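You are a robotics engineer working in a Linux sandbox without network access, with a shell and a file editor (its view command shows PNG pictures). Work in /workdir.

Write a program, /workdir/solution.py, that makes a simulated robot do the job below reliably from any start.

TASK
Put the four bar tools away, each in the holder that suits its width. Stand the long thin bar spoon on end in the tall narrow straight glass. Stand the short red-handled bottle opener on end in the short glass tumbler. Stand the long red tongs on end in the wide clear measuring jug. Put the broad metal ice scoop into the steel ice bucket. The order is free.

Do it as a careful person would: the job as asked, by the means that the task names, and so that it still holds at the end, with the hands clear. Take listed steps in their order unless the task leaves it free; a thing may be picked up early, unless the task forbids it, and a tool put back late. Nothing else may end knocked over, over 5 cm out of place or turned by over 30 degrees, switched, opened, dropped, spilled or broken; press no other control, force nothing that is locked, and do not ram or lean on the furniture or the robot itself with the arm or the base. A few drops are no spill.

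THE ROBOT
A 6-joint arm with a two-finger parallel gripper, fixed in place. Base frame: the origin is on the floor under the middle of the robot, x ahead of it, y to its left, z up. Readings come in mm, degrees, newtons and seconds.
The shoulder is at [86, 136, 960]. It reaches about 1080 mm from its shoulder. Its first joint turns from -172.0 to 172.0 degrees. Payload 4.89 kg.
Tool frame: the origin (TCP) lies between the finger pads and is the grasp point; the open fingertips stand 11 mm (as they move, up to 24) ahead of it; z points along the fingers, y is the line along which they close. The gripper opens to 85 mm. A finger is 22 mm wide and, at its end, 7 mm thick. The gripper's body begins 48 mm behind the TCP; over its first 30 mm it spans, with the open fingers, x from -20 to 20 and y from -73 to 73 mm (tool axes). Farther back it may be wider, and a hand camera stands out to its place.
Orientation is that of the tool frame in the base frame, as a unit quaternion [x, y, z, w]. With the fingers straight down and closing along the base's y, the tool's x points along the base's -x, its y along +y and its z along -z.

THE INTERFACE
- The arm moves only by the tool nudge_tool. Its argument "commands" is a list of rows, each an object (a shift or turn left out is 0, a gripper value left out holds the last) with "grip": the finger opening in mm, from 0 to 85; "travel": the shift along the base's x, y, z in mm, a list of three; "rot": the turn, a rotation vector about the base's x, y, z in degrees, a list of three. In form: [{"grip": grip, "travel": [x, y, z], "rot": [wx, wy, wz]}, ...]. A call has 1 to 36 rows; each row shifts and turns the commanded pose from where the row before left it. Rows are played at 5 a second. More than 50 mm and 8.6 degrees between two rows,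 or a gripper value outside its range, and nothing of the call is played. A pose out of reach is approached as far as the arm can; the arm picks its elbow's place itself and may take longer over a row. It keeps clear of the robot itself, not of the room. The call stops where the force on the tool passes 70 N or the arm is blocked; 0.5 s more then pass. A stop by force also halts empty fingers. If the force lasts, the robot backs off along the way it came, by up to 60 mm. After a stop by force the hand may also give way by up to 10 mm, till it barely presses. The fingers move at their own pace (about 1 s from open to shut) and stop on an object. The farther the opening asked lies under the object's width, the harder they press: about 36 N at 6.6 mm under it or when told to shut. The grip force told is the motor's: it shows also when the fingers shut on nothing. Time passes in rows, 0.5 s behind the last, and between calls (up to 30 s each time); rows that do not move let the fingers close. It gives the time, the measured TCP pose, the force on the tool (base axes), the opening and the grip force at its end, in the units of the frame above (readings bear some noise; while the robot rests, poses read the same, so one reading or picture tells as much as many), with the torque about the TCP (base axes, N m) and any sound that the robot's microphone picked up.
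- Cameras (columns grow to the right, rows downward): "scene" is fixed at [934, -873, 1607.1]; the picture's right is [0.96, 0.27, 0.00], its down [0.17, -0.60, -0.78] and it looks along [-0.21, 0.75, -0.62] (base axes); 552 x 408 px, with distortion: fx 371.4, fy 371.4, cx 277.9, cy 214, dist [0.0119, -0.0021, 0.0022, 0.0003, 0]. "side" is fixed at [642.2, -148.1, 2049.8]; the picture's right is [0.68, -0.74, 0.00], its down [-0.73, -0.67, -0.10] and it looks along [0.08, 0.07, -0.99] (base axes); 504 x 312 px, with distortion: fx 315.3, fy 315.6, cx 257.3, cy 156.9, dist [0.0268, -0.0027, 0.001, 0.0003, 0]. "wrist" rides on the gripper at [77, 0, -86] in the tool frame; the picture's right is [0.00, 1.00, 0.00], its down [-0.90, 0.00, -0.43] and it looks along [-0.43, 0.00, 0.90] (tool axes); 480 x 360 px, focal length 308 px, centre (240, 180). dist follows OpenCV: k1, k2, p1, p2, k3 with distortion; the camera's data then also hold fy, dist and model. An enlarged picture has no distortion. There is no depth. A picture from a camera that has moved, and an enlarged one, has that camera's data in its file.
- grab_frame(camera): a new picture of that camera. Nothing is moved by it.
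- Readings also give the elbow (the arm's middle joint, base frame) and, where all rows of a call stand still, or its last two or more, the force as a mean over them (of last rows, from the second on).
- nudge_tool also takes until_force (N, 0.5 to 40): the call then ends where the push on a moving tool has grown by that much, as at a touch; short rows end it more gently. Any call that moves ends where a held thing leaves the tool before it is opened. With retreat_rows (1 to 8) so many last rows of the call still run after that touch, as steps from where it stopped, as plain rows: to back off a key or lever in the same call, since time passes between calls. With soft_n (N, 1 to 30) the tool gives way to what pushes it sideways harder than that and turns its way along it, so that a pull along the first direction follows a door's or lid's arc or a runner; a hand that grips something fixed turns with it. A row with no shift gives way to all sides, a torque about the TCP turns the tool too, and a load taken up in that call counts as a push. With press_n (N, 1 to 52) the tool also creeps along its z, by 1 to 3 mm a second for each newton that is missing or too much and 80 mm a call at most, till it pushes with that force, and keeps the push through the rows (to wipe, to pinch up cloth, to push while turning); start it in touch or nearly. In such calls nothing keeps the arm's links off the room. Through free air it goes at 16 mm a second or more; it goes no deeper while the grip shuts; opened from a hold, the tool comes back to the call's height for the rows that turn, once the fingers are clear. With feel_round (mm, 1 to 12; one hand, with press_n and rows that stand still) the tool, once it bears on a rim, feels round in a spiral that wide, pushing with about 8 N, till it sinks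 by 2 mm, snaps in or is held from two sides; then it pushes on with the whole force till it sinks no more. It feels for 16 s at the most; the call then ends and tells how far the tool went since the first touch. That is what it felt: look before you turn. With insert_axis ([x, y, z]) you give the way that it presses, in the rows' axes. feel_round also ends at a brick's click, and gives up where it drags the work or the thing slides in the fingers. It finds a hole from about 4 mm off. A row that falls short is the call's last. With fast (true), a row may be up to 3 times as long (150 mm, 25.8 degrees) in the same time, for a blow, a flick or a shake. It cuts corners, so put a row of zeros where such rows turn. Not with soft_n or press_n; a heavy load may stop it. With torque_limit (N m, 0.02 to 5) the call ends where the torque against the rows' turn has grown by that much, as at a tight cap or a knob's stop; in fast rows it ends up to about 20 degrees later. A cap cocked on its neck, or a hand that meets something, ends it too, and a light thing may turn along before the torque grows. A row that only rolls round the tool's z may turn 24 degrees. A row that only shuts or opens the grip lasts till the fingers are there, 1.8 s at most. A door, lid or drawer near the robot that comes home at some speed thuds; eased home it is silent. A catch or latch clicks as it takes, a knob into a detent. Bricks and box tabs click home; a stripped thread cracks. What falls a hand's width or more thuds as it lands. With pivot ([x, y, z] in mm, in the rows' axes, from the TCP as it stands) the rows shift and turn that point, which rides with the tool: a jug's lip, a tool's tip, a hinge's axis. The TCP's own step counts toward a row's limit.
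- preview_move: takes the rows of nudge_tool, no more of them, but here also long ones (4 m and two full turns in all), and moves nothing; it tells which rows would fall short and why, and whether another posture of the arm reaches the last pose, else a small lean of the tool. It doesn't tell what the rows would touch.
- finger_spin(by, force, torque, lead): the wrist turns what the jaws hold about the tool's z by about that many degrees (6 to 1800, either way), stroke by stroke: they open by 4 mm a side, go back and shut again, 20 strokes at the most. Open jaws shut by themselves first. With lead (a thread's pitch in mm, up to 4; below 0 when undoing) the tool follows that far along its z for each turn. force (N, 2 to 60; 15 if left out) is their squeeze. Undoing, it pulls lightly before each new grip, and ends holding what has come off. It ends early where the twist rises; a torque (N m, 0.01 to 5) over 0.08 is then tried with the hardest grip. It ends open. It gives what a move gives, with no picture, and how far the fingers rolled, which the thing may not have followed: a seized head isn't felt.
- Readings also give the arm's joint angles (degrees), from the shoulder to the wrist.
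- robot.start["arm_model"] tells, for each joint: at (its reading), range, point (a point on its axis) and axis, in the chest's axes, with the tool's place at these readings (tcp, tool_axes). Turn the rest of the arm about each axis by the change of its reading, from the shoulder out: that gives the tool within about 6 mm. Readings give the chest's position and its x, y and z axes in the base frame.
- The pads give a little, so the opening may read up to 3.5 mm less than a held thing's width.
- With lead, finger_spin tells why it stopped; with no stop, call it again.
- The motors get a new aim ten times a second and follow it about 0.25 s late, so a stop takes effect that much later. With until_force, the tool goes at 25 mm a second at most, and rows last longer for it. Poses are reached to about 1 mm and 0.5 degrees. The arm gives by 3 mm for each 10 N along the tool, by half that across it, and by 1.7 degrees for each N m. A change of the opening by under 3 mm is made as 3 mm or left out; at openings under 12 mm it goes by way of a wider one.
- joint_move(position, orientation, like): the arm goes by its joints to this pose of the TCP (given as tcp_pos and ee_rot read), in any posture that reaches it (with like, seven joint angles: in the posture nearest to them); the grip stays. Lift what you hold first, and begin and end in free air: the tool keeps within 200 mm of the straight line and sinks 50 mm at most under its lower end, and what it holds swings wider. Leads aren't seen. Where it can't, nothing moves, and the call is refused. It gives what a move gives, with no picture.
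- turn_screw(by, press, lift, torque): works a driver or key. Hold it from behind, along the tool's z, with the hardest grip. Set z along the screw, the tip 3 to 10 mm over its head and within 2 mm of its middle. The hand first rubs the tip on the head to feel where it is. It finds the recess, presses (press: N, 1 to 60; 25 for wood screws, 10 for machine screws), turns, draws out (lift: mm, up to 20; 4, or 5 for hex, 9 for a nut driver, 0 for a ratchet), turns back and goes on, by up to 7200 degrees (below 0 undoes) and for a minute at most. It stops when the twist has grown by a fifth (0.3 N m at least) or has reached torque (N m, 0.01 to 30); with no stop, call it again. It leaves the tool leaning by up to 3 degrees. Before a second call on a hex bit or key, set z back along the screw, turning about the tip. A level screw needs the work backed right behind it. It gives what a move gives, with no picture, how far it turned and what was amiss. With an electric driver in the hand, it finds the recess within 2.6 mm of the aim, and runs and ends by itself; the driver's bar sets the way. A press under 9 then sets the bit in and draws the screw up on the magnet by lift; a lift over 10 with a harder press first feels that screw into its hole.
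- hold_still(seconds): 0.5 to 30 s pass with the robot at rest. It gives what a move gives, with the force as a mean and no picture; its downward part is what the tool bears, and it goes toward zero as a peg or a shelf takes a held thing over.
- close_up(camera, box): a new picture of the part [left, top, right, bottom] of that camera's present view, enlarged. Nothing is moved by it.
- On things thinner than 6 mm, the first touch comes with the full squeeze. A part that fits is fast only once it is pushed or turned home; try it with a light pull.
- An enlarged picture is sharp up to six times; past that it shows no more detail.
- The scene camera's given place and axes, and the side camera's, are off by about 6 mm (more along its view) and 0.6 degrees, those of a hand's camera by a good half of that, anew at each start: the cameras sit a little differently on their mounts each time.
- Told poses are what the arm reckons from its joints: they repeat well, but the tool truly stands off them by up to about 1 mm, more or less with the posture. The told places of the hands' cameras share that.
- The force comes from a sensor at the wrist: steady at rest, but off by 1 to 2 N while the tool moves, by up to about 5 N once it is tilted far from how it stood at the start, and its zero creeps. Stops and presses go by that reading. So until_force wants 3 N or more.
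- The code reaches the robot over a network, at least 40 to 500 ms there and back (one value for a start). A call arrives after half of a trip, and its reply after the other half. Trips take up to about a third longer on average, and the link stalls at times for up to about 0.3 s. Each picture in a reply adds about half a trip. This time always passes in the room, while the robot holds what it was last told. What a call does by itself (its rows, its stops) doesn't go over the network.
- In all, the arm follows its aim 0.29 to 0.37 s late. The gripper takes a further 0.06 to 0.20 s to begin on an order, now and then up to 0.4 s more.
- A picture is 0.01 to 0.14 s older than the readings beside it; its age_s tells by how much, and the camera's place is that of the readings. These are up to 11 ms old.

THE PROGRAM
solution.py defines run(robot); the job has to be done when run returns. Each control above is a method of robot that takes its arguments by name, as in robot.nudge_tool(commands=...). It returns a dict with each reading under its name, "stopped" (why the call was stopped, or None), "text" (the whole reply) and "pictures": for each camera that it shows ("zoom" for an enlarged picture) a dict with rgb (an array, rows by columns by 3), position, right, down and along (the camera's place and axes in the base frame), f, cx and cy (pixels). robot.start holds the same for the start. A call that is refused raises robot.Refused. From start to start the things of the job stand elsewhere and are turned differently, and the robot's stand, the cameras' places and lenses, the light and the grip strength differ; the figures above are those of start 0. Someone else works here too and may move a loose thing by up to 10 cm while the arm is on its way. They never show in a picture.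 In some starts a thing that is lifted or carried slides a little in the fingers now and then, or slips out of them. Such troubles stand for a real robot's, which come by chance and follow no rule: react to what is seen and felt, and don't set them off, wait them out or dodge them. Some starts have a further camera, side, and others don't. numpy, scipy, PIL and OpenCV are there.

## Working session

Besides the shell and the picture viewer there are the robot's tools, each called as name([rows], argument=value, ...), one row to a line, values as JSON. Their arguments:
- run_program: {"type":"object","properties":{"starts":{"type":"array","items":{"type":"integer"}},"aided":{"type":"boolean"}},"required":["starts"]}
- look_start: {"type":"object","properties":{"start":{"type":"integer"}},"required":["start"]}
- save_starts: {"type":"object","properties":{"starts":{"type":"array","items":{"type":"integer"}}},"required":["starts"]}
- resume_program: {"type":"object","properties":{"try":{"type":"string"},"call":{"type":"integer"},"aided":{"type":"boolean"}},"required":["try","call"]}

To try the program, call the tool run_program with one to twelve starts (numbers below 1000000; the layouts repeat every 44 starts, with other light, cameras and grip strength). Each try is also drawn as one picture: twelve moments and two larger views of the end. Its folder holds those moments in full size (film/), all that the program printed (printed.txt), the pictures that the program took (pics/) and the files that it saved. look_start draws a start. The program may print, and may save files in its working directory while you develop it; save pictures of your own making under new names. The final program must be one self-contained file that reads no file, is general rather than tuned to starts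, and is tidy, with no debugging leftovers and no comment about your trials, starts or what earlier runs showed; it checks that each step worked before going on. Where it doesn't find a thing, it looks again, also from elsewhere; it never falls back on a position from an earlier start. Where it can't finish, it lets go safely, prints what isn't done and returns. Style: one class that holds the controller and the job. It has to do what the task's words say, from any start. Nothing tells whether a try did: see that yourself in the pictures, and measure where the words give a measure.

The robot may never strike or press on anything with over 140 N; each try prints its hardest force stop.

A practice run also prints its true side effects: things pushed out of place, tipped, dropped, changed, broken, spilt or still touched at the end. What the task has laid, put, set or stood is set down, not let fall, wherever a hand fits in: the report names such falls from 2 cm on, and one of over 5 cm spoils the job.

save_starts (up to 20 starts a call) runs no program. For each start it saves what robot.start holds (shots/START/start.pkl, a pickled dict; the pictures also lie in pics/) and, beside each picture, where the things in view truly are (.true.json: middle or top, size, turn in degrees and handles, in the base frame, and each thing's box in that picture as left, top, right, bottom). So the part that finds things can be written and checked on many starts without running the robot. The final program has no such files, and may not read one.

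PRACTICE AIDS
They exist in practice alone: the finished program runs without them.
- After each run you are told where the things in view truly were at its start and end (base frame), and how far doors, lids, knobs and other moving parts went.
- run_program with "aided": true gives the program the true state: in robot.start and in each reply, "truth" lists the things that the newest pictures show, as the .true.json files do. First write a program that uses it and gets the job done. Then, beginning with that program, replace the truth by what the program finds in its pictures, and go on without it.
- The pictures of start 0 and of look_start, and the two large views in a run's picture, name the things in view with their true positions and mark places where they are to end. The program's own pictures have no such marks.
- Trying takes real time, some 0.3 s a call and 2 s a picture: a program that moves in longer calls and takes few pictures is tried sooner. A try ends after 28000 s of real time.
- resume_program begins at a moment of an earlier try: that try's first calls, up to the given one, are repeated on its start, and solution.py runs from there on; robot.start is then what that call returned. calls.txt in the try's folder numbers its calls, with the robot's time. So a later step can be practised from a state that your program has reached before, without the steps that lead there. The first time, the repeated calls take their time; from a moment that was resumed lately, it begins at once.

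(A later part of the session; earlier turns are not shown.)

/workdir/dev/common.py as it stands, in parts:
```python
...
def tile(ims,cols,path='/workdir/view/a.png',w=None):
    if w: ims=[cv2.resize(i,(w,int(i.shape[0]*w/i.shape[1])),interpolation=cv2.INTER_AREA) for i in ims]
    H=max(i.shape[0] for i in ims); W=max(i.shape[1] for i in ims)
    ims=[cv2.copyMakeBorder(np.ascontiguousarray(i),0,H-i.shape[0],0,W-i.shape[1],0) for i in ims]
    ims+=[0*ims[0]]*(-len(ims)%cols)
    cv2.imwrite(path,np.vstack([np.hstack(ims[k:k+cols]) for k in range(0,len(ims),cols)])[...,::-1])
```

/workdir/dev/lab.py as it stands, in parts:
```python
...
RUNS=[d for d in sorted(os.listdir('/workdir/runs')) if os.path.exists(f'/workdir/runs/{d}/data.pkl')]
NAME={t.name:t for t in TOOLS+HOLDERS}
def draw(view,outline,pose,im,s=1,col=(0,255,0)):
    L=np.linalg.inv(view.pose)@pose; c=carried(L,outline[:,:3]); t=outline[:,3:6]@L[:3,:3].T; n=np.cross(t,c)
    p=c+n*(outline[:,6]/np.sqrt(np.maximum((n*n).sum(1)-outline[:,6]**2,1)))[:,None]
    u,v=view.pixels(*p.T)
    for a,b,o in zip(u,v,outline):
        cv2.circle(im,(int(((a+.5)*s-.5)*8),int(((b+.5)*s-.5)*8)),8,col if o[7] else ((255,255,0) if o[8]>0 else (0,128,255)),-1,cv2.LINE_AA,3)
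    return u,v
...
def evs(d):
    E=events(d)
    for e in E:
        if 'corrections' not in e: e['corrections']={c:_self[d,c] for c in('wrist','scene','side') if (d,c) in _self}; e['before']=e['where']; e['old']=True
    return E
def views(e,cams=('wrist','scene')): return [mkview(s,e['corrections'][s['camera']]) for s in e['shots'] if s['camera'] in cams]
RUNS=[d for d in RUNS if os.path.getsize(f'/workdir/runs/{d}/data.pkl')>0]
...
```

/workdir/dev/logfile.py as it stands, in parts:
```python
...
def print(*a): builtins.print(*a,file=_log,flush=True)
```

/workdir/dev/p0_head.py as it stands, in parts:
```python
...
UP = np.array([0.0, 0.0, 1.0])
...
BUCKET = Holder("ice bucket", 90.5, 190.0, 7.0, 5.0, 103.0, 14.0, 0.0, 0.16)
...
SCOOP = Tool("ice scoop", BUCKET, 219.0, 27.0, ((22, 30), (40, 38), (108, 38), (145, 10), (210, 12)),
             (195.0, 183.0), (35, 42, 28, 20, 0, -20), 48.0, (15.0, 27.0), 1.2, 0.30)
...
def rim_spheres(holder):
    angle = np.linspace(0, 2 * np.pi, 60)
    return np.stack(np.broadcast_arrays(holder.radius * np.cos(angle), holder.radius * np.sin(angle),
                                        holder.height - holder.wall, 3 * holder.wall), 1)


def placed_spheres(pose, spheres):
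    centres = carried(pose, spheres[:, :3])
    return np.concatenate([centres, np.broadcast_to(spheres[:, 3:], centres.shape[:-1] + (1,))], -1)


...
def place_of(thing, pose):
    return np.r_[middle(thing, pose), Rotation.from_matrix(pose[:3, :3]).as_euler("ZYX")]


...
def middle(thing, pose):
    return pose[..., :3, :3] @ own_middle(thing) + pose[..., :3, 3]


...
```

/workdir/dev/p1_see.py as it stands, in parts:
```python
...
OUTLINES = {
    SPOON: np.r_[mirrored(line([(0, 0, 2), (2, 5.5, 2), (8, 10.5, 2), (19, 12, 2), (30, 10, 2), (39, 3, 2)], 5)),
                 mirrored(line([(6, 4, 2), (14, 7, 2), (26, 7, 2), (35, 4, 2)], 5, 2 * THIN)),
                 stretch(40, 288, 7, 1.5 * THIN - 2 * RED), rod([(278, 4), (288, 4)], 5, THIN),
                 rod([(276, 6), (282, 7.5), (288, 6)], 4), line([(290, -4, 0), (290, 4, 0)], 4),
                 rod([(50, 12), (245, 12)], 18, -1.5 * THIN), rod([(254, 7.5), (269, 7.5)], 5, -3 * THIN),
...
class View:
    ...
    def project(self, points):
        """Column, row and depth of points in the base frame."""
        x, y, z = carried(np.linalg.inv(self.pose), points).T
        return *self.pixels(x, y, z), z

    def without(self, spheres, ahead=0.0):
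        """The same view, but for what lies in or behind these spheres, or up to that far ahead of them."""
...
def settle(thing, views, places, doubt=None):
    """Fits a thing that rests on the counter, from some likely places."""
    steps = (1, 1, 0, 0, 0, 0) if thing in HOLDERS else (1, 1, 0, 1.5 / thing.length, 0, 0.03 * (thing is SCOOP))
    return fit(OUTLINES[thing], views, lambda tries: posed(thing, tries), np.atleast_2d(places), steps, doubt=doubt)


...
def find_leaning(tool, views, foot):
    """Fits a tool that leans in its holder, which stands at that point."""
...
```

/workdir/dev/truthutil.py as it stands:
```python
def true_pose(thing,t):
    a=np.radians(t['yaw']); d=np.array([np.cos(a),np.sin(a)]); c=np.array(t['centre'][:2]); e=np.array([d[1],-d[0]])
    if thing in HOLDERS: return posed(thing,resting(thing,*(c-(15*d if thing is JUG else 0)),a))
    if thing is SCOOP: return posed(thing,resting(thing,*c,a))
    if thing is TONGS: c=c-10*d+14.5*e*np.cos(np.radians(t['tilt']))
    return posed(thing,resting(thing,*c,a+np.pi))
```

```bash
cd /workdir/dev; cat p3b_look.py p4_job.py p9_tail.py; echo ------; cat p5_log.py logfile.py truthutil.py
```

```text
    # ---------------------------------------------------------------- looking

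    def look(self, camera, around=None):
        """A new view, enlarged to show these spheres if any are given. What the robot itself hides is left out."""
        correction = self.corrections.get(camera, np.eye(4))
        if around is None:
            picture = self.robot.grab_frame(camera=camera)["pictures"][camera]
        else:
            box = View(self.robot.start["pictures"][camera], correction).box(around)
            picture = self.robot.close_up(camera=camera, box=box)["pictures"]["zoom"]
        hand = placed_spheres(self.pose, hand_spheres(self.reading["grip_width"]))
        own = hand[:10] if camera == "wrist" else np.r_[hand, self.arm_spheres(self.joints(self.pose)[0])]
        return View(picture, correction).without(own)

    def fixed_cameras(self):
        return [camera for camera in ("scene", "side") if camera in self.robot.start["pictures"]]

    def without_tools(self, views, but=None):
        """The views without the tools that are known to lie there."""
        spheres = [placed_spheres(where, tool_spheres(thing, True)) for thing, where in self.where.items()
                   if thing in TOOLS and thing is not but]
        return [view.without(np.concatenate(spheres)) for view in views] if spheres else views

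    def without_rim(self, views, holder):
        return [view.without(placed_spheres(self.where[holder], rim_spheres(holder)), 400) for view in views]

    def sweep(self):
        """Views of the whole counter by camera; the hand camera's are from somewhat other places each time."""
        self.set_opening(85.0)
        views = {"wrist": []}
        stray = self.random.uniform(-6, 6) if self.corrections else 0.0
        x, y = combinations((350, 1080), (-750, 520))
        for reach, height, tilt, bearings in SURVEY:
            for bearing in np.radians(np.add(bearings, stray)):
                self.travel(rigid(turn(2, bearing) @ turn(1, -np.radians(tilt)) @ FINGERS_DOWN,
                                  np.r_[self.base[:2], height] + turn(2, bearing) @ (reach, 0, 0)))
                views["wrist"].append(self.look("wrist"))
                for camera in self.fixed_cameras():
                    if camera not in views:
                        views[camera] = [self.look(camera, np.c_[x, y, 0 * x + COUNTER + 50, 0 * x + 50])]
        return views

    def calibrate(self, views):
        """Finds how each camera truly sits, from the things on the counter."""
        hand_views = views["wrist"]
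        found = {thing: find(thing, hand_views, *AREA) for thing in HOLDERS + TOOLS}
        where = {thing: pose for thing, (pose, seen) in found.items() if seen > thing.sure}
        if len(where) < 4:
            raise Setback("too few things are seen on the counter")
        for _ in range(2):
            self.corrections["wrist"] = fit_camera(hand_views, where, 3.0, True)
            where = {thing: settle(thing, hand_views, place_of(thing, pose))[0] for thing, pose in where.items()}
        for camera in self.fixed_cameras():
            self.corrections[camera] = fit_camera(views[camera], where, 6.0, False)

    def find_holder(self, holder, views):
        if holder in self.where:
            pose, seen = find_again(holder, views, self.where[holder])
        else:
            pose, seen = find(holder, views, *AREA)
        if seen > holder.sure:
            self.where[holder] = turned_to_handle(views, pose) if holder is JUG else pose

    def find_lying(self, tool, views):
        """Looks for a tool on the counter; True if it is there."""
        views = self.without_tools(views)
        pose, seen = find(tool, views, *AREA)
        tumbled, seen_tumbled = find_tumbled(tool, views, *AREA)
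        if seen_tumbled > seen + 0.06:
            pose, seen = tumbled, seen_tumbled - 0.03
        if seen > tool.sure:
            self.where[tool] = pose
        return tool in self.where

    def stands_in_holder(self, tool, views):
        """Whether the tool is seen in its holder, in these views or else in a closer look."""
        def seen_in(some):
            return find_leaning(tool, self.without_rim(some, tool.holder), self.where[tool.holder][:3, 3])[1] > 0.25

        if tool.holder not in self.where:
            return False
        if seen_in(views):
            return True
        self.travel(self.plan_look(tool.holder))
        return seen_in([self.look("wrist")])

    def survey(self):
        """Looks over the whole counter and notes where the holders and the tools are."""
        views = self.sweep()
        if not self.corrections:
            self.calibrate(views)
        views = views["wrist"]
        for holder in HOLDERS:
            self.find_holder(holder, views)
        self.stood = {tool for tool in TOOLS if tool in self.stood and self.stands_in_holder(tool, views)}
        self.where = {holder: self.where[holder] for holder in HOLDERS if holder in self.where}
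        for tool in (TONGS, SCOOP, OPENER, SPOON):
            if tool not in self.stood and not self.find_lying(tool, views) and self.stands_in_holder(tool, views):
                self.stood.add(tool)

    def confirm(self, tool, tolerance):
        """Looks at a lying tool from close by; it is a setback if it lies farther than that from where it was."""
        was = self.where[tool]
        views = [self.look("wrist"), self.look("scene", np.r_[middle(tool, was), tool.length / 2 + 110][None])]
        self.where[tool], seen = find_again(tool, self.without_tools(views, tool), was)
        if seen < 0.11 or apart(tool, was, self.where[tool]) > tolerance:
            raise Setback(f"the {tool.name} is not where it was seen")

    def watch_held_tool(self):
        """Notes whether the held tool's holder has been moved; returns the tool's pose in the TCP's frame, as now seen."""
        tool, holder = self.held, self.held.holder
        body = placed_spheres(self.pose @ self.in_hand, tool_spheres(tool)) + (0, 0, 0, 30)
        around = np.r_[body, [np.r_[middle(holder, self.where[holder]), holder.radius + 125]]]
        views = [self.look(camera, around) for camera in self.fixed_cameras()]
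        pose, seen = find_again(holder, views, self.where[holder])
        if seen > holder.sure and apart(holder, pose, self.where[holder]) > 10:
            self.where[holder] = turned_to_handle(views, pose) if holder is JUG else pose
        pose, seen = find_held(tool, self.without_rim(views[:1], holder), self.pose, self.in_hand)
        return np.linalg.inv(self.pose) @ pose if seen > 0.13 else self.in_hand

    # ---------------------------------------------------------------- the job

    def land(self, tool, grasp):
        """Lowers the open fingers round a tool until they feel the counter."""
        if not self.slide(self.approach(grasp, 8), 5.0, until_force=5.0):
            self.slide(shifted(grasp, -10 * UP), 1.0, until_force=4.0)
        growth = (fingertip_reach(20) - fingertip_reach(tool.opening)) * -grasp[2, 2]
        if self.pose[2, 3] - grasp[2, 3] + growth > 3:
            raise Setback(f"the fingers met something over the {tool.name}")
        if tool is not SPOON:
            self.slide(shifted(self.pose, (growth + 3) * UP))

    def pick(self, tool):
        planned = levelled(tool, self.where[tool])
        grasp, _ = self.plan_grasp(tool, self.where[tool])
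        if grasp is None:
            raise Setback(f"there is no room to take the {tool.name}")
        self.set_opening(tool.opening)
        self.travel(self.approach(grasp, APPROACH))
        self.confirm(tool, 20)
        self.land(tool, levelled(tool, self.where[tool]) @ np.linalg.inv(planned) @ grasp)
        self.confirm(tool, 14)
        self.set_opening(0.0)
        self.opening = self.reading["grip_width"]
        if not tool.held[0] <= self.opening <= tool.held[1]:
            self.set_opening(tool.opening)
            raise Setback(f"the fingers missed the {tool.name}")
        self.held, self.taken_from = tool, self.where.pop(tool)
        self.in_hand = gripped(np.linalg.inv(self.pose) @ self.taken_from)
        self.slide(shifted(self.pose, LIFT * UP), 10.0)

    def lay_down(self, hand):
        """Lays the held tool on the counter with the TCP at about this pose."""
        tool = self.held
        self.travel(shifted(hand, LIFT * UP))
        self.slide(shifted(hand, -15 * UP), 2.0, until_force=3.0)
        self.slide(shifted(self.pose, (fingertip_reach(20) - fingertip_reach(tool.opening)) * 0.3 * UP))
        self.held, self.where[tool] = None, hand @ self.in_hand
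        self.set_opening(tool.opening)
        self.slide(self.approach(self.pose, APPROACH), 10.0)

    def line_up(self):
        """Brings the held tool's tip over the middle of its holder, by sight; returns the TCP's pose for letting go."""
        hover, final, cost = self.plan_stand(self.held, self.in_hand)
        for tolerance in (6, 12, 16, 16):
            if cost == np.inf:
                break
            self.travel(hover)
            self.in_hand = self.watch_held_tool()
            hover, final, cost = self.plan_stand(self.held, self.in_hand, hover)
            if cost < np.inf and apart(self.held, self.pose @ self.in_hand, hover @ self.in_hand) < tolerance:
                self.slide(hover, 10.0)
                return final
        raise Setback(f"the {self.held.name} cannot be lined up with the {self.held.holder.name}")

    def lower(self, final):
        """Lowers the held tool until it feels its holder's floor; True if it then is seen to stand inside."""
        holder = self.held.holder
        stopped = (self.slide(shifted(final, 14 * UP), 5.0, until_force=4.0)
                   or self.slide(shifted(final, -20 * UP), 1.5, until_force=3.0))
        if not stopped or self.pose[2, 3] - final[2, 3] > 20:
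            return False
        tip = (self.pose @ self.watch_held_tool())[:2, 3]
        return np.linalg.norm(tip - self.where[holder][:2, 3]) < holder.radius

    def stand(self):
        tool = self.held
        for _ in range(3):
            final = self.line_up()
            hover = self.pose
            if self.lower(final):
                self.let_go()
                around = np.r_[middle(tool.holder, self.where[tool.holder]) + 50 * UP, tool.length / 2 + 70][None]
                if not self.stands_in_holder(tool, [self.look("wrist"), self.look("scene", around)]):
                    raise Setback(f"the {tool.name} is not seen in the {tool.holder.name}")
                return
            self.slide(hover, 10.0)
        raise Setback(f"the {tool.name} does not go into the {tool.holder.name}")

    def let_go(self):
        """Leaves the held tool in its holder."""
        tool, self.held = self.held, None
        self.stood.add(tool)
        self.set_opening(tool.opening)
        self.slide(self.withdrawn(self.pose, tool, self.in_hand, RETREAT), 10.0)

    def put_away(self, tool):
        """Takes a tool and stands it; where the grasp at hand does not suit that, the tool is first laid afresh."""
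        for regrasps_left in (2, 1, 0):
            self.pick(tool)
            cost = self.plan_stand(tool, self.in_hand)[2]
            parking, onward = self.plan_parking() if regrasps_left and cost > 45 else (None, np.inf)
            if parking is None or onward + 10 >= cost:
                return self.stand()
            self.lay_down(parking)

    def get_clear(self):
        """Lays down what is held, and takes the hand up from the counter."""
        if self.held:
            parking, _ = self.plan_parking()
            self.lay_down(self.taken_from @ np.linalg.inv(self.in_hand) if parking is None else parking)
        if self.pose[2, 3] < COUNTER + APPROACH:
            self.slide(self.approach(self.pose, COUNTER + APPROACH - self.pose[2, 3]), 10.0)

    def run(self):
        attempts, fruitless = dict.fromkeys(TOOLS, 0), 0
        for rounds_left in range(14, -1, -1):
            try:
                self.get_clear()
                self.survey()
                ready = [tool for tool in TOOLS if tool in self.where and tool.holder in self.where]
                fruitless += not ready
                if len(self.stood) == len(TOOLS) or fruitless == 3 or not rounds_left:
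                    break
                while ready:
                    tool = self.next_tool([tool for tool in ready if attempts[tool] < 4] or ready)
                    attempts[tool] += 1
                    self.put_away(tool)
                    ready.remove(tool)
            except (Setback, self.robot.Refused) as setback:
                print(f"Setback: {setback}.")
        for tool in TOOLS:
            if tool not in self.stood:
                print(f"Not done: the {tool.name} is not seen in the {tool.holder.name}.")


def run(robot):
    BarTidier(robot).run()
------

import pickle,time
NAME={t.name:t for t in TOOLS+HOLDERS}
def _wrap(f):
    def g(*a,**k):
        r=f(*a,**k); _scores.append(f"{f.__name__}({a[0].name[-5:]}) {r[1]:.2f}"); return r
    return g
_scores=[]
find,find_again,find_tumbled,find_leaning,find_held=map(_wrap,(find,find_again,find_tumbled,find_leaning,find_held))
class Spy:
    def __init__(s,robot,owner): s.r=robot; s.o=owner; s.start=robot.start; s.Refused=robot.Refused
    def _seen(s,r):
        for t in r.get('truth') or []: s.o.see(t)
        return r
    def nudge_tool(s,**k): return s._seen(s.r.nudge_tool(**k))
    def _pic(s,r,cam,key):
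        p=r['pictures'][key]; s.o.shots.append(dict(p,rgb=cv2.imencode('.png',p['rgb'])[1],camera=cam,pose=s.o.pose,opening=s.o.reading['grip_width'])); return s._seen(r)
    def grab_frame(s,camera): return s._pic(s.r.grab_frame(camera=camera),camera,camera)
    def close_up(s,camera,box): return s._pic(s.r.close_up(camera=camera,box=box),camera,'zoom')
class Logged(BarTidier):
    def __init__(self,robot):
        self.shots=[]; self.last={t['name']:t for t in robot.start.get('truth') or []}; self.data=open('data.pkl','wb')
        BarTidier.__init__(self,Spy(robot,self))
    def see(self,t):
        n=t['name']
        if n in self.last and not (self.held and self.held.name==n) and n in NAME:
            d=np.array(t['centre'])-self.last[n]['centre']
            if np.linalg.norm(d)>2.5: print(f"  MOVED {n} {d} to {t['centre']} yaw {self.last[n].get('yaw')}->{t.get('yaw')} tilt {t.get('tilt')}")
        self.last[n]=t
    def fixed_cameras(self):
        return BarTidier.fixed_cameras(self)[:1 if NO_SIDE else 2]
    def nudge(self, rows, **options):
        try: return BarTidier.nudge(self, rows, **options)
        finally:
            r=self.reading; print(f"  {r['t']:.1f} {len(rows)}r {options.get('until_force','')} p{np.round(r['tcp_pos'])} F{r['contact_force']} g{r['grip_width']} {(r['stopped'] or '')[:40]}")
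    def keep(self,tag,tool,before,note=''):
        print(f"# {self.reading['t']:.0f} {tag} {tool and tool.name[-5:]} {note} | {' '.join(_scores)}"); _scores.clear()
        pickle.dump(dict(tag=tag,tool=tool and tool.name,shots=self.shots,truth=dict(self.last),in_hand=self.in_hand,corrections=self.corrections,
            held=self.held and self.held.name,stood=[t.name for t in self.stood],before={k.name:v for k,v in before.items()},where={k.name:v for k,v in self.where.items()},t=self.reading['t']),self.data); self.data.flush(); self.shots=[]
    def err(self,t):
        if t.name not in self.last or t not in self.where: return '-'
        p=place_of(t,self.where[t]); odd=f"[z{p[2]-COUNTER:.0f} p{np.degrees(p[4]):.0f} r{np.degrees(p[5]):.0f} tilt{self.last[t.name].get('tilt')}]" if abs(p[4])>1e-3 else ''
        return f"{apart(t,self.where[t],true_pose(t,self.last[t.name])):.0f}"+odd
    def survey(self):
        before=dict(self.where)
        try: BarTidier.survey(self)
        finally: self.keep('survey',None,before,' '.join(t.name[-5:]+':'+('in' if t in self.stood else self.err(t)) for t in HOLDERS+TOOLS))
    def confirm(self,tool,tolerance):
        before=dict(self.where)
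        try: BarTidier.confirm(self,tool,tolerance)
        finally: self.keep('pre' if tolerance==20 else 'landed',tool,before,f"shift {apart(tool,before[tool],self.where[tool]):.0f} err {self.err(tool)}")
    def pick(self,tool):
        BarTidier.pick(self,tool); G=np.linalg.inv(self.in_hand)
        print('==',tool.name,'u',G[0,3].round(),'a',np.degrees(np.arcsin(-G[0,2])).round(),'U' if G[0,0]<0 else 'L','w',self.opening)
    def watch_held_tool(self):
        before=dict(self.where); h=self.held.holder; r=BarTidier.watch_held_tool(self); e=''
        if self.held.name in self.last:
            T=self.last[self.held.name]; c=carried(np.linalg.inv(self.pose@r),np.array([T['centre'],T['handles'][0]])); e=f"true c {c[0].round()} h {c[1].round()}"
        self.keep('held',self.held,before,f"tip shift {(r-self.in_hand)[:3,3].round()} holder {apart(h,before[h],self.where[h]):.0f} {e}"); return r
    def stands_in_holder(self,tool,views):
        r=BarTidier.stands_in_holder(self,tool,views)
        if len(views)<5: self.keep('after',tool,self.where,str(r))
        return r

def run(robot):
    Logged(robot).run()
_log=open('log.txt','w')
import builtins
def print(*a): builtins.print(*a,file=_log,flush=True)
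def true_pose(thing,t):
    a=np.radians(t['yaw']); d=np.array([np.cos(a),np.sin(a)]); c=np.array(t['centre'][:2]); e=np.array([d[1],-d[0]])
    if thing in HOLDERS: return posed(thing,resting(thing,*(c-(15*d if thing is JUG else 0)),a))
    if thing is SCOOP: return posed(thing,resting(thing,*c,a))
    if thing is TONGS: c=c-10*d+14.5*e*np.cos(np.radians(t['tilt']))
    return posed(thing,resting(thing,*c,a+np.pi))
```

```bash
cd /workdir/dev; cat lab.py common.py two.sh sum.sh t_scoop.py t_lean.py t_plan.py; ls ../runs; df -h /workdir | tail -1
```

```text
from common import *
import os,time
exec(open('/workdir/dev/p0_head.py').read()+open('/workdir/dev/p1_see.py').read()+open('/workdir/dev/p2_plan.py').read()+open('/workdir/dev/truthutil.py').read())
RUNS=[d for d in sorted(os.listdir('/workdir/runs')) if os.path.exists(f'/workdir/runs/{d}/data.pkl')]
NAME={t.name:t for t in TOOLS+HOLDERS}
def draw(view,outline,pose,im,s=1,col=(0,255,0)):
    L=np.linalg.inv(view.pose)@pose; c=carried(L,outline[:,:3]); t=outline[:,3:6]@L[:3,:3].T; n=np.cross(t,c)
    p=c+n*(outline[:,6]/np.sqrt(np.maximum((n*n).sum(1)-outline[:,6]**2,1)))[:,None]
    u,v=view.pixels(*p.T)
    for a,b,o in zip(u,v,outline):
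        cv2.circle(im,(int(((a+.5)*s-.5)*8),int(((b+.5)*s-.5)*8)),8,col if o[7] else ((255,255,0) if o[8]>0 else (0,128,255)),-1,cv2.LINE_AA,3)
    return u,v
def crop(view,outline,pose,size=300,extra=None):
    im=view.rgb.astype(np.uint8); u,v=draw(view,outline,pose,im.copy())
    c=np.array([(u.min()+u.max())/2,(v.min()+v.max())/2]); h=max(np.ptp(u),np.ptp(v))*.6+4; s=size/2/h
    S=int(np.ceil(s)); big=cv2.resize(im,None,fx=S,fy=S,interpolation=cv2.INTER_CUBIC)
    M=np.array([[s/S,0,size/2-(c[0]+.5)*s],[0,s/S,size/2-(c[1]+.5)*s]]); out=cv2.warpAffine(big,M,(size,size))
    for o,P,col in [(outline,pose,(0,255,0))]+(extra or []):
        u,v=draw(view,o,P,im.copy())
        for a,b,r in zip(u,v,o): cv2.circle(out,(int((size/2+(a-c[0])*s)*8),int((size/2+(b-c[1])*s)*8)),8,col if r[7] else ((255,255,0) if r[8:].max()>0 else (0,128,255)),-1,cv2.LINE_AA,3)
    return out
def corr(p): return rigid(Rotation.from_rotvec(np.radians(p[...,3:])).as_matrix(),p[...,:3])
class _R: pass
_r=_R(); _r.start=load(0)[0]; BOT=BarTidier(_r)
def mkview(s,c=np.eye(4),base=None):
    v=View(dec(s),c); v.camera=s['camera']; hand=placed_spheres(s['pose'],hand_spheres(s['opening']))
    return v.without(hand[:10] if s['camera']=='wrist' else np.r_[hand,BOT.arm_spheres(BOT.joints(s['pose'])[0])])
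_self={**pickle.load(open('/workdir/dev/self0.pkl','rb')),**pickle.load(open('/workdir/dev/self1.pkl','rb'))}
def evs(d):
    E=events(d)
    for e in E:
        if 'corrections' not in e: e['corrections']={c:_self[d,c] for c in('wrist','scene','side') if (d,c) in _self}; e['before']=e['where']; e['old']=True
    return E
def views(e,cams=('wrist','scene')): return [mkview(s,e['corrections'][s['camera']]) for s in e['shots'] if s['camera'] in cams]
RUNS=[d for d in RUNS if os.path.getsize(f'/workdir/runs/{d}/data.pkl')>0]
def offs(t,a,P):
    L=np.linalg.inv(P)@a; g=carried(L,np.array([[t.grips[0],0,0]]))[0]-[t.grips[0],0,0]; return f'{g[0]:.0f},{g[1]:.0f}'
import pickle, json, glob, numpy as np, cv2
def load(s):
    d=pickle.load(open(f'/workdir/shots/{s}/start.pkl','rb'))
    T={}
    for f in glob.glob(f'/workdir/shots/{s}/pics/*.true.json'):
        for t in json.load(open(f))['things']: T[t['name']]=t
    return d,T
from scipy.spatial.transform import Rotation as Rot
import sys; sys.path.insert(0,'/workdir/dev')
from mont import mont
def proj(c,P):
    v=np.asarray(P,float)-np.asarray(c['position']); z=v@np.asarray(c['along'])
    x=(v@np.asarray(c['right']))/z; y=(v@np.asarray(c['down']))/z
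    if 'dist' in c:
        k1,k2,p1,p2,k3=c['dist']; r2=x*x+y*y; g=1+k1*r2+k2*r2*r2
        x,y=x*g+2*p1*x*y+p2*(r2+2*x*x), y*g+p1*(r2+2*y*y)+2*p2*x*y
    return np.stack([c['cx']+c['f']*x, c['cy']+c.get('fy',c['f'])*y],-1)
def plane(c,o,a,b,ra,rb,s,grid=None):
    A,B=np.meshgrid(np.arange(ra[0],ra[1],1/s),np.arange(rb[0],rb[1],1/s))
    uv=proj(c,np.asarray(o)+A[...,None]*np.asarray(a)+B[...,None]*np.asarray(b)).astype(np.float32)
    im=cv2.remap(np.ascontiguousarray(c['rgb'][...,::-1]),uv[...,0]-.5,uv[...,1]-.5,cv2.INTER_CUBIC)
    if grid:
        ov=im.copy()
        for x in range(int(np.ceil(ra[0]/grid))*grid,ra[1],grid):
            u=int((x-ra[0])*s); cv2.line(ov,(u,0),(u,im.shape[0]),(0,255,255) if x else (0,0,255),1)
        for x in range(int(np.ceil(rb[0]/grid))*grid,rb[1],grid):
            u=int((x-rb[0])*s); cv2.line(ov,(0,u),(im.shape[1],u),(0,255,255) if x else (0,0,255),1)
        im=cv2.addWeighted(im,.75,ov,.25,0)
        for x in range(int(np.ceil(ra[0]/grid))*grid,ra[1],grid): cv2.putText(im,str(x),(int((x-ra[0])*s)-8,10),0,.33,(0,255,0),1)
        for x in range(int(np.ceil(rb[0]/grid))*grid,rb[1],grid): cv2.putText(im,str(x),(0,int((x-rb[0])*s)+3),0,.33,(0,255,0),1)
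    return im
def events(d):
    out=[]
    with open(f'/workdir/runs/{d}/data.pkl','rb') as f:
        while True:
            try: e=pickle.load(f)
            except EOFError: break
            out.append(e)
    return out
def dec(s): return dict(s,rgb=cv2.imdecode(s['rgb'],1))
def tile(ims,cols,path='/workdir/view/a.png',w=None):
    if w: ims=[cv2.resize(i,(w,int(i.shape[0]*w/i.shape[1])),interpolation=cv2.INTER_AREA) for i in ims]
    H=max(i.shape[0] for i in ims); W=max(i.shape[1] for i in ims)
    ims=[cv2.copyMakeBorder(np.ascontiguousarray(i),0,H-i.shape[0],0,W-i.shape[1],0) for i in ims]
    ims+=[0*ims[0]]*(-len(ims)%cols)
    cv2.imwrite(path,np.vstack([np.hstack(ims[k:k+cols]) for k in range(0,len(ims),cols)])[...,::-1])
export OMP_NUM_THREADS=1; f=$1; shift; (python3 $f 0 "$@" > /tmp/a0.txt 2>&1 &  python3 $f 1 "$@" > /tmp/a1.txt 2>&1; wait); cat /tmp/a0.txt /tmp/a1.txt
for d in "$@"; do echo "## $d: $(grep -E '^# .* survey' $d/log.txt | head -1 | cut -d'|' -f1 | cut -d' ' -f5-) ... $(grep -E '^# .* survey' $d/log.txt | tail -1 | cut -d'|' -f1 | grep -oE ':in' | wc -l) in, t=$(grep -E '^# ' $d/log.txt | tail -1 | cut -d' ' -f2)"; grep -E 'Setback|Not done' $d/log.txt | tr '\n' ' ' | cut -c1-600; echo; done | grep -v '^$'
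from lab import *
t=NAME[sys.argv[2]]
for d in RUNS[int(sys.argv[1])::2]:
    E=evs(d); e=E[0]; P=true_pose(t,e['truth'][t.name]); a,r=find(t,views(e,('wrist',)),*AREA); o=f'{d[2:]} {r:.2f} {offs(t,a,P)}'; n=0
    for e in E[1:]:
        if e['tool']==t.name and e['tag'] in('pre','landed') and n<4:
            n+=1; P=true_pose(t,e['truth'][t.name])
            if apart(t,a,P)>25 and e['tag']=='pre': a=P
            mv=apart(t,a,P); a,r=find_again(t,views(e),a,10 if e['tag']=='pre' else 5); o+=f" |{e['tag'][0]}{'*' if mv>25 else ''} {r:.2f} {offs(t,a,P)}"
    print(o)
from lab import *
cal={**pickle.load(open('self0.pkl','rb')),**pickle.load(open('self1.pkl','rb'))}
low,high=(290,-900),(1130,580)
for d in RUNS[int(sys.argv[1])::2]:
    E=events(d); S=[e for e in E if e['tag']=='survey']; o=d[9:]
    for t in TOOLS:
        o+=f' |{t.name[-5:]}'; H=cal[d][t.holder.name]; rim=placed_spheres(H,rim_spheres(t.holder))
        A=[e for e in E if e['tag']=='after' and e['tool']==t.name]; B=[e for e in E if e['tag']=='held' and e['tool']==t.name]
        for e in (S[0],S[-1],B and B[0],A and A[0]):
            if not e: o+=' -'; continue
            V=[mkview(s,cal[d,s['camera']]).without(rim,400) for s in e['shots'] if s['camera']!='side']
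            a,ra=find_leaning(t,V,H[:3,3]); o+=f' {ra:.2f}'
            if e is S[-1]: o+=f"({np.linalg.norm(middle(t,a)-e['truth'][t.name]['centre']):.0f};{find(t,[v for v in V if v.camera=='wrist'],low,high)[1]:.2f})"
    print(o)
import sys,time
from common import load
exec(open('p0_head.py').read()+open('p2_plan.py').read()+open('truthutil.py').read())
class R: pass
def setpose(b,P): b.reading=dict(b.reading,tcp_pos=P[:3,3],ee_rot=Rotation.from_matrix(P[:3,:3]).as_quat())
import pickle; A=pickle.load(open('room.pkl','rb'))
for s in range(int(sys.argv[1]),44,2):
    d,T=load(s); r=R(); r.start=d; b=BarTidier(r)
    b.where={t:true_pose(t,T[t.name]) for t in TOOLS+HOLDERS}
    out=[];t0=time.time(); todo=list(TOOLS); to=0; tr=0; n=0
    while todo and n<8:
        n+=1
        t1=time.time(); t=b.next_tool(todo); to+=time.time()-t1
        try:
            b.opening=t.opening
            g,c=b.plan_grasp(t,b.where[t])
            if g is None: raise Setback(t.name)
            ih=np.linalg.inv(g)@b.where[t]
            G=np.linalg.inv(ih); r1=b.clearance(g,t.opening,None,t)
            t1=time.time()
            n1=len(b.route(b.approach(g,APPROACH))); setpose(b,shifted(g,LIFT*UP)); b.held=t;b.in_hand=ih; b.taken_from=b.where.pop(t)
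            hv,h,c=b.plan_stand(t,ih)
            if c>45:
                p,c2=b.plan_parking()
                if c2+10<c:
                    b.route(shifted(p,LIFT*UP)); b.held=None; b.where[t]=p@ih; setpose(b,b.approach(p,APPROACH)); out.append(f'RELAY {t.name[-5:]} {c:.0f}>{c2:.0f}'); continue
            if hv is None or not np.isfinite(c): raise Setback('stand '+t.name)
            w=b.route(hv); tr+=time.time()-t1
            hs=placed_spheres(np.concatenate([w,[h]]),hand_spheres(t.opening)); xm=(hs[...,0]+hs[...,3]).max()+A[s%44][0,2]
            out.append(f"{t.name[-3:]} a{np.degrees(np.arcsin(-G[0,2])):.0f}{'U' if G[0,0]<0 else 'L'} r{r1:.0f}/{b.clearance(h,t.opening,(t,ih),t):.0f} c{c:.0f}"+(f" X{xm:.0f}" if xm>1020 else ''))
            b.held=None; b.stood.add(t); setpose(b,b.withdrawn(h,t,ih,RETREAT)); todo.remove(t)
        except Setback as e: out.append('FAIL '+str(e)); b.held=None; todo.remove(t)
    print(s,'|'.join(out),f'{to:.0f}s')
004_start0
005_start0
006_start0
007_start1
007_start11
007_start12
007_start13
007_start2
007_start3
007_start4
007_start6
007_start7
007_start9
008_start10
008_start23
009_start1
009_start11
009_start12
009_start13
009_start15
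009_start18
009_start2
009_start3
009_start4
009_start6
009_start7
009_start9
011_start12
012_start0
012_start14
012_start16
012_start17
012_start19
012_start20
012_start21
012_start22
012_start25
012_start5
012_start7
012_start8
/dev/vda        252G  3.3G   78G   5% /
```

View /workdir/start0/pics/000_scene.png

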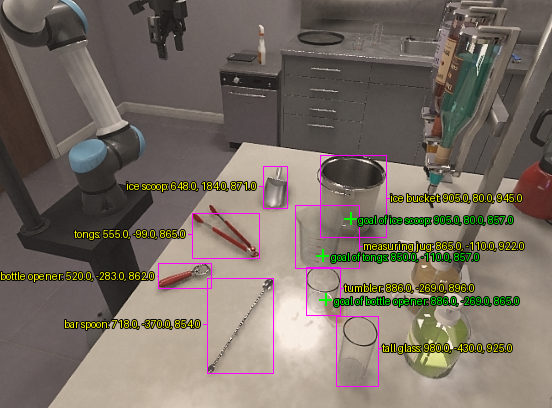

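```bash
cd /workdir/runs; grep -vE '^  [0-9]' 012_start7/log.txt | cut -c1-230 | head -70; ls 012_start7
```

```text
# 39 survey None glass:3 mbler:3 g jug:3 ucket:3 pener:4 scoop:4 tongs:2 spoon:2 | find(glass) 0.36 find(mbler) 0.47 find(g jug) 0.42 find(ucket) 0.30 find(pener) 0.68 find(scoop) 0.48 find(tongs) 0.61 find(spoon) 0.44 find(glass)
# 46 pre scoop shift 1 err 3 | find_again(scoop) 0.43
# 58 landed scoop shift 4 err 4 | find_again(scoop) 0.37
  MOVED ice scoop [-2. -3. -1.] to [561.0, 227.0, 870.0] yaw -36.0->-36.0 tilt 5
== ice scoop u 193.0 a 42.0 U w 22.4
# 68 held scoop tip shift [-4.  0.  4.] holder 0 true c [109.  -5. -10.] h [173.  -1.  -4.] | find_again(ucket) 0.34 find_held(scoop) 0.16
# 86 held scoop tip shift [0. 0. 0.] holder 0 true c [109.  -4. -10.] h [175.  -1.  -4.] | find_again(ucket) 0.37 find_held(scoop) 0.06
  MOVED ice scoop [-19.   0. -15.] to [907.0, 233.0, 946.0] yaw 169.0->177.0 tilt 117
# 99 after scoop True | find_leaning(scoop) 0.14 find_leaning(scoop) 0.38
# 110 pre tongs shift 8 err 6 | find_again(tongs) 0.48
# 123 landed tongs shift 2 err 8 | find_again(tongs) 0.46
  MOVED tongs [ -6. -15.   0.] to [517.0, -149.0, 863.0] yaw -20.0->-29.0 tilt 2
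== tongs u 189.0 a 10.0 U w 13.6
# 137 held tongs tip shift [ 4.  0. -2.] holder 0 true c [139.   2.  -2.] h [172.  12.  -1.] | find_again(g jug) 0.38 find_held(tongs) 0.49
# 141 held tongs tip shift [ 0. -0.  1.] holder 0 true c [138.   2.  -2.] h [172.  12.  -1.] | find_again(g jug) 0.37 find_held(tongs) 0.52
# 153 held tongs tip shift [ 7.  0. -9.] holder 0 true c [139.   1.  -1.] h [172.  12.  -1.] | find_again(g jug) 0.38 find_held(tongs) 0.42
  MOVED tongs [-25.   1.  -5.] to [852.0, -159.0, 986.0] yaw 29.0->-23.0 tilt 109
# 160 after tongs True | find_leaning(tongs) 0.47
# 175 pre spoon shift 7 err 5 | find_again(spoon) 0.39
  MOVED bar spoon [26. 69.  0.] to [558.0, -393.0, 854.0] yaw 0.0->-3.0 tilt 5
# 186 landed spoon shift 78 err 4 | find_again(spoon) 0.42
Setback: the bar spoon is not where it was seen.
# 253 survey None glass:3 mbler:3 g jug:3 ucket:4 pener:4 scoop:in tongs:in spoon:4 | find_again(glass) 0.43 find_again(mbler) 0.55 find_again(g jug) 0.36 find_again(ucket) 0.35 find_leaning(scoop) 0.18 find_leaning(scoop) 0.37 fi
# 280 pre spoon shift 3 err 3 | find_again(spoon) 0.38
# 290 landed spoon shift 5 err 3 | find_again(spoon) 0.34
Setback: the bar spoon slipped out of the fingers.
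# 358 survey None glass:3 mbler:3 g jug:3 ucket:3 pener:4 scoop:in tongs:in spoon:5 | find_again(glass) 0.43 find_again(mbler) 0.54 find_again(g jug) 0.39 find_again(ucket) 0.37 find_leaning(scoop) 0.20 find_leaning(scoop) 0.35 fi
# 381 pre spoon shift 4 err 3 | find_again(spoon) 0.37
# 391 landed spoon shift 3 err 4 | find_again(spoon) 0.36
== bar spoon u 241.0 a 0.0 U w 4.0
  MOVED tumbler [63. 79.  0.] to [779.0, -285.0, 896.0] yaw -92.0->-119.0 tilt 0
# 405 held spoon tip shift [-3.  0. 37.] holder 0 true c [142.  -0.  -2.] h [186.  -0.  -1.] | find_again(glass) 0.53 find_held(spoon) 0.27
# 407 held spoon tip shift [ -29.   -0. -204.] holder 0 true c [207.  -1. -59.] h [234.  -1. -24.] | find_again(glass) 0.51 find_held(spoon) 0.20
Setback: the bar spoon cannot be lined up with the tall glass.
# 486 survey None glass:3 mbler:3 g jug:3 ucket:3 pener:4 scoop:in tongs:in spoon:3 | find_again(glass) 0.44 find_again(mbler) 0.53 find_again(g jug) 0.40 find_again(ucket) 0.38 find_leaning(scoop) 0.20 find_leaning(scoop) 0.37 fi
# 514 pre pener shift 8 err 6 | find_again(pener) 0.52
# 525 landed pener shift 3 err 7 | find_again(pener) 0.47
== bottle opener u 122.0 a 30.0 U w 23.1
# 536 held pener tip shift [2. 0. 2.] holder 0 true c [73.  1. -0.] h [104.  -1.  -2.] | find_again(mbler) 0.49 find_held(pener) 0.31
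# 547 held pener tip shift [-0.  0.  1.] holder 0 true c [73.  1. -0.] h [104.   0.  -1.] | find_again(mbler) 0.46 find_held(pener) 0.32
  MOVED bottle opener [  4.  -1. -10.] to [767.0, -287.0, 920.0] yaw 7.0->10.0 tilt 119
# 553 after pener True | find_leaning(pener) 0.46
# 560 pre spoon shift 4 err 3 | find_again(spoon) 0.41
# 571 landed spoon shift 4 err 6 | find_again(spoon) 0.32
== bar spoon u 237.0 a -0.0 U w 4.0
# 582 held spoon tip shift [ 0.  0. -2.] holder 0 true c [144.  -1.  -3.] h [188.  -1.  -3.] | find_again(glass) 0.50 find_held(spoon) 0.20
# 594 held spoon tip shift [2. 0. 0.] holder 0 true c [148.  -1.  -3.] h [191.  -0.  -4.] | find_again(glass) 0.49 find_held(spoon) 0.28
  MOVED bar spoon [-11.   3.  -8.] to [940.0, -377.0, 1000.0] yaw -3.0->-4.0 tilt 112
# 601 after spoon True | find_leaning(spoon) 0.42
# 660 survey None glass:3 mbler:3 g jug:3 ucket:3 pener:in scoop:in tongs:in spoon:in | find_again(glass) 0.43 find_again(mbler) 0.48 find_again(g jug) 0.40 find_again(ucket) 0.37 find_leaning(pener) 0.50 find_leaning(scoop) 0.20 
calls.txt
data.pkl
film
film.png
log.txt
pics
printed.txt
solution.py
```

```bash
cd /workdir/dev; cat > t_lean.py <<'EOF'
from lab import *
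for d in RUNS[int(sys.argv[1])::2]:
    E=evs(d); S=[e for e in E if e['tag']=='survey']; o=d[2:]
    if len(S)<2: continue
    for t in [NAME[n] for n in sys.argv[2:]]:
        o+=f' |{t.name[-5:]}'
        A=[e for e in E if e['tag']=='after' and e['tool']==t.name]; B=[e for e in E if e['tag']=='held' and e['tool']==t.name]
        for e in [S[0],S[-1]]+A[:1]:
            T=e['truth']; H,_=settle(t.holder,views(S[0] if e is S[0] else S[-1],('wrist',)),place_of(t.holder,true_pose(t.holder,T[t.holder.name]))); rim=placed_spheres(H,rim_spheres(t.holder))
            V=[v.without(rim,400) for v in views(e,('wrist',) if e['tag']=='survey' else ('wrist','scene'))]
            sets=[V[:14]]+[[v] for v in V[14:]] if e['tag']=='survey' else [V[:2]]+[[v] for v in V[2:]]
            inside=T[t.name]['centre'][2]>900
            o+=' '+('IN' if inside else 'e')+'/'.join(f'{find_leaning(t,s,H[:3,3])[1]:.2f}' for s in sets)
    print(o)
EOF
time sh two.sh t_lean.py "bar spoon" "ice scoop"
```

```text
8_start10 |spoon e0.13 IN0.28 IN0.36 |scoop e0.15 IN0.17 IN0.23
9_start1 |spoon e0.11 IN0.30 IN0.26 |scoop e0.24 IN0.26 IN0.15
9_start12 |spoon e0.11 IN0.40 IN0.42 |scoop e0.20 IN0.21 IN0.17
9_start15 |spoon e0.17 IN0.27 IN0.35 |scoop e0.27 IN0.20 IN0.34
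9_start2 |spoon e0.15 IN0.20 IN0.35 |scoop e0.16 IN0.24 IN0.35
9_start4 |spoon e0.13 IN0.34 IN0.38 |scoop e0.20 IN0.15 IN0.18
9_start7 |spoon e0.14 IN0.32 IN0.35 |scoop e0.19 IN0.18 IN0.16
1_start12 |spoon e0.13 IN0.40/0.00 IN0.41 |scoop e0.19 IN0.17/0.23 IN0.18/0.20
2_start16 |spoon e0.12 IN0.35 IN0.36 |scoop e0.16 IN0.33 IN0.30
2_start20 |spoon e0.16 IN0.40/0.00 IN0.35/0.21 |scoop e0.15 IN0.19/0.22 IN0.15/0.18
2_start7 |spoon e0.14 IN0.36/0.00 IN0.40 |scoop e0.19 IN0.24/0.32 IN0.15/0.32
8_start23 |spoon e0.10 IN0.39 IN0.43 |scoop e0.13 IN0.26 IN0.32
9_start11 |spoon e0.13 IN0.34 IN0.35 |scoop e0.18 IN0.23 IN0.36
9_start13 |spoon e0.11 IN0.25 IN0.27 |scoop e0.15 IN0.30 IN0.29
9_start18 |spoon e0.10 IN0.27 IN0.36 |scoop e0.12 IN0.17 IN0.19
9_start3 |spoon e0.10 IN0.31 IN0.38 |scoop e0.20 IN0.19 IN0.29
9_start6 |spoon e0.11 IN0.37 IN0.29 |scoop e0.14 IN0.20 IN0.12
9_start9 |spoon e0.12 IN0.34 IN0.40 |scoop e0.18 IN0.24 IN0.20
2_start14 |spoon e0.11 IN0.36/0.00 IN0.41 |scoop e0.18 IN0.18/0.20 IN0.19/0.23
2_start19 |spoon e0.07 IN0.35/0.00 IN0.38 |scoop e0.14 IN0.16/0.28 IN0.14/0.32
2_start21 |spoon e0.13 IN0.32 IN0.42 |scoop e0.17 e0.17
2_start8 |spoon e0.13 IN0.28/0.00 IN0.34 |scoop e0.18 IN0.25/0.26 IN0.28
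real	1m35.525s
user	2m55.315s
sys	0m4.084s
```

```bash
cd /workdir/dev; cat > t.py <<'EOF'
from lab import *
ims=[]
t=SCOOP
for d in ['011_start12','012_start20','012_start14','012_start7','012_start19','012_start8']:
    E=evs(d); S=[e for e in E if e['tag']=='survey']; e=[e for e in E if e['tag']=='after' and e['tool']==t.name][0]
    H=e['where']['ice bucket']; rim=placed_spheres(H,rim_spheres(t.holder)); V=[v.without(rim,400) for v in views(e)]
    if len(V)<3: V=[v.without(rim,400) for v in views(S[-1],('wrist',))]
    a,r=find_leaning(t,V[-1:],H[:3,3]); print(d,r,np.linalg.norm(middle(t,a)-e['truth'][t.name]['centre']))
    u,v,z=V[-1].project(middle(BUCKET,H)[None]+50*UP); u=int(u[0]);v=int(v[0])
    im=V[-1].rgb.copy(); im2=im.copy(); draw(V[-1],OUTLINES[t],a,im2)
    for i in(im,im2): ims.append(cv2.resize(np.pad(i,((150,150),(150,150),(0,0)))[v+20:v+280,u+20:u+280],(300,300),interpolation=cv2.INTER_CUBIC))
tile(ims,4)
EOF
python3 t.py
```

```text
011_start12 0.20309078471588154 16.265599450549324
012_start20 0.234524377681377 18.03517881152275
012_start14 0.2991951613379036 16.3303025878674
012_start7 0.32612152588919757 10.953012497527553
012_start19 0.3450384829268856 11.406834793794307
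012_start8 0.26438441014899866 7.966631450570342
```

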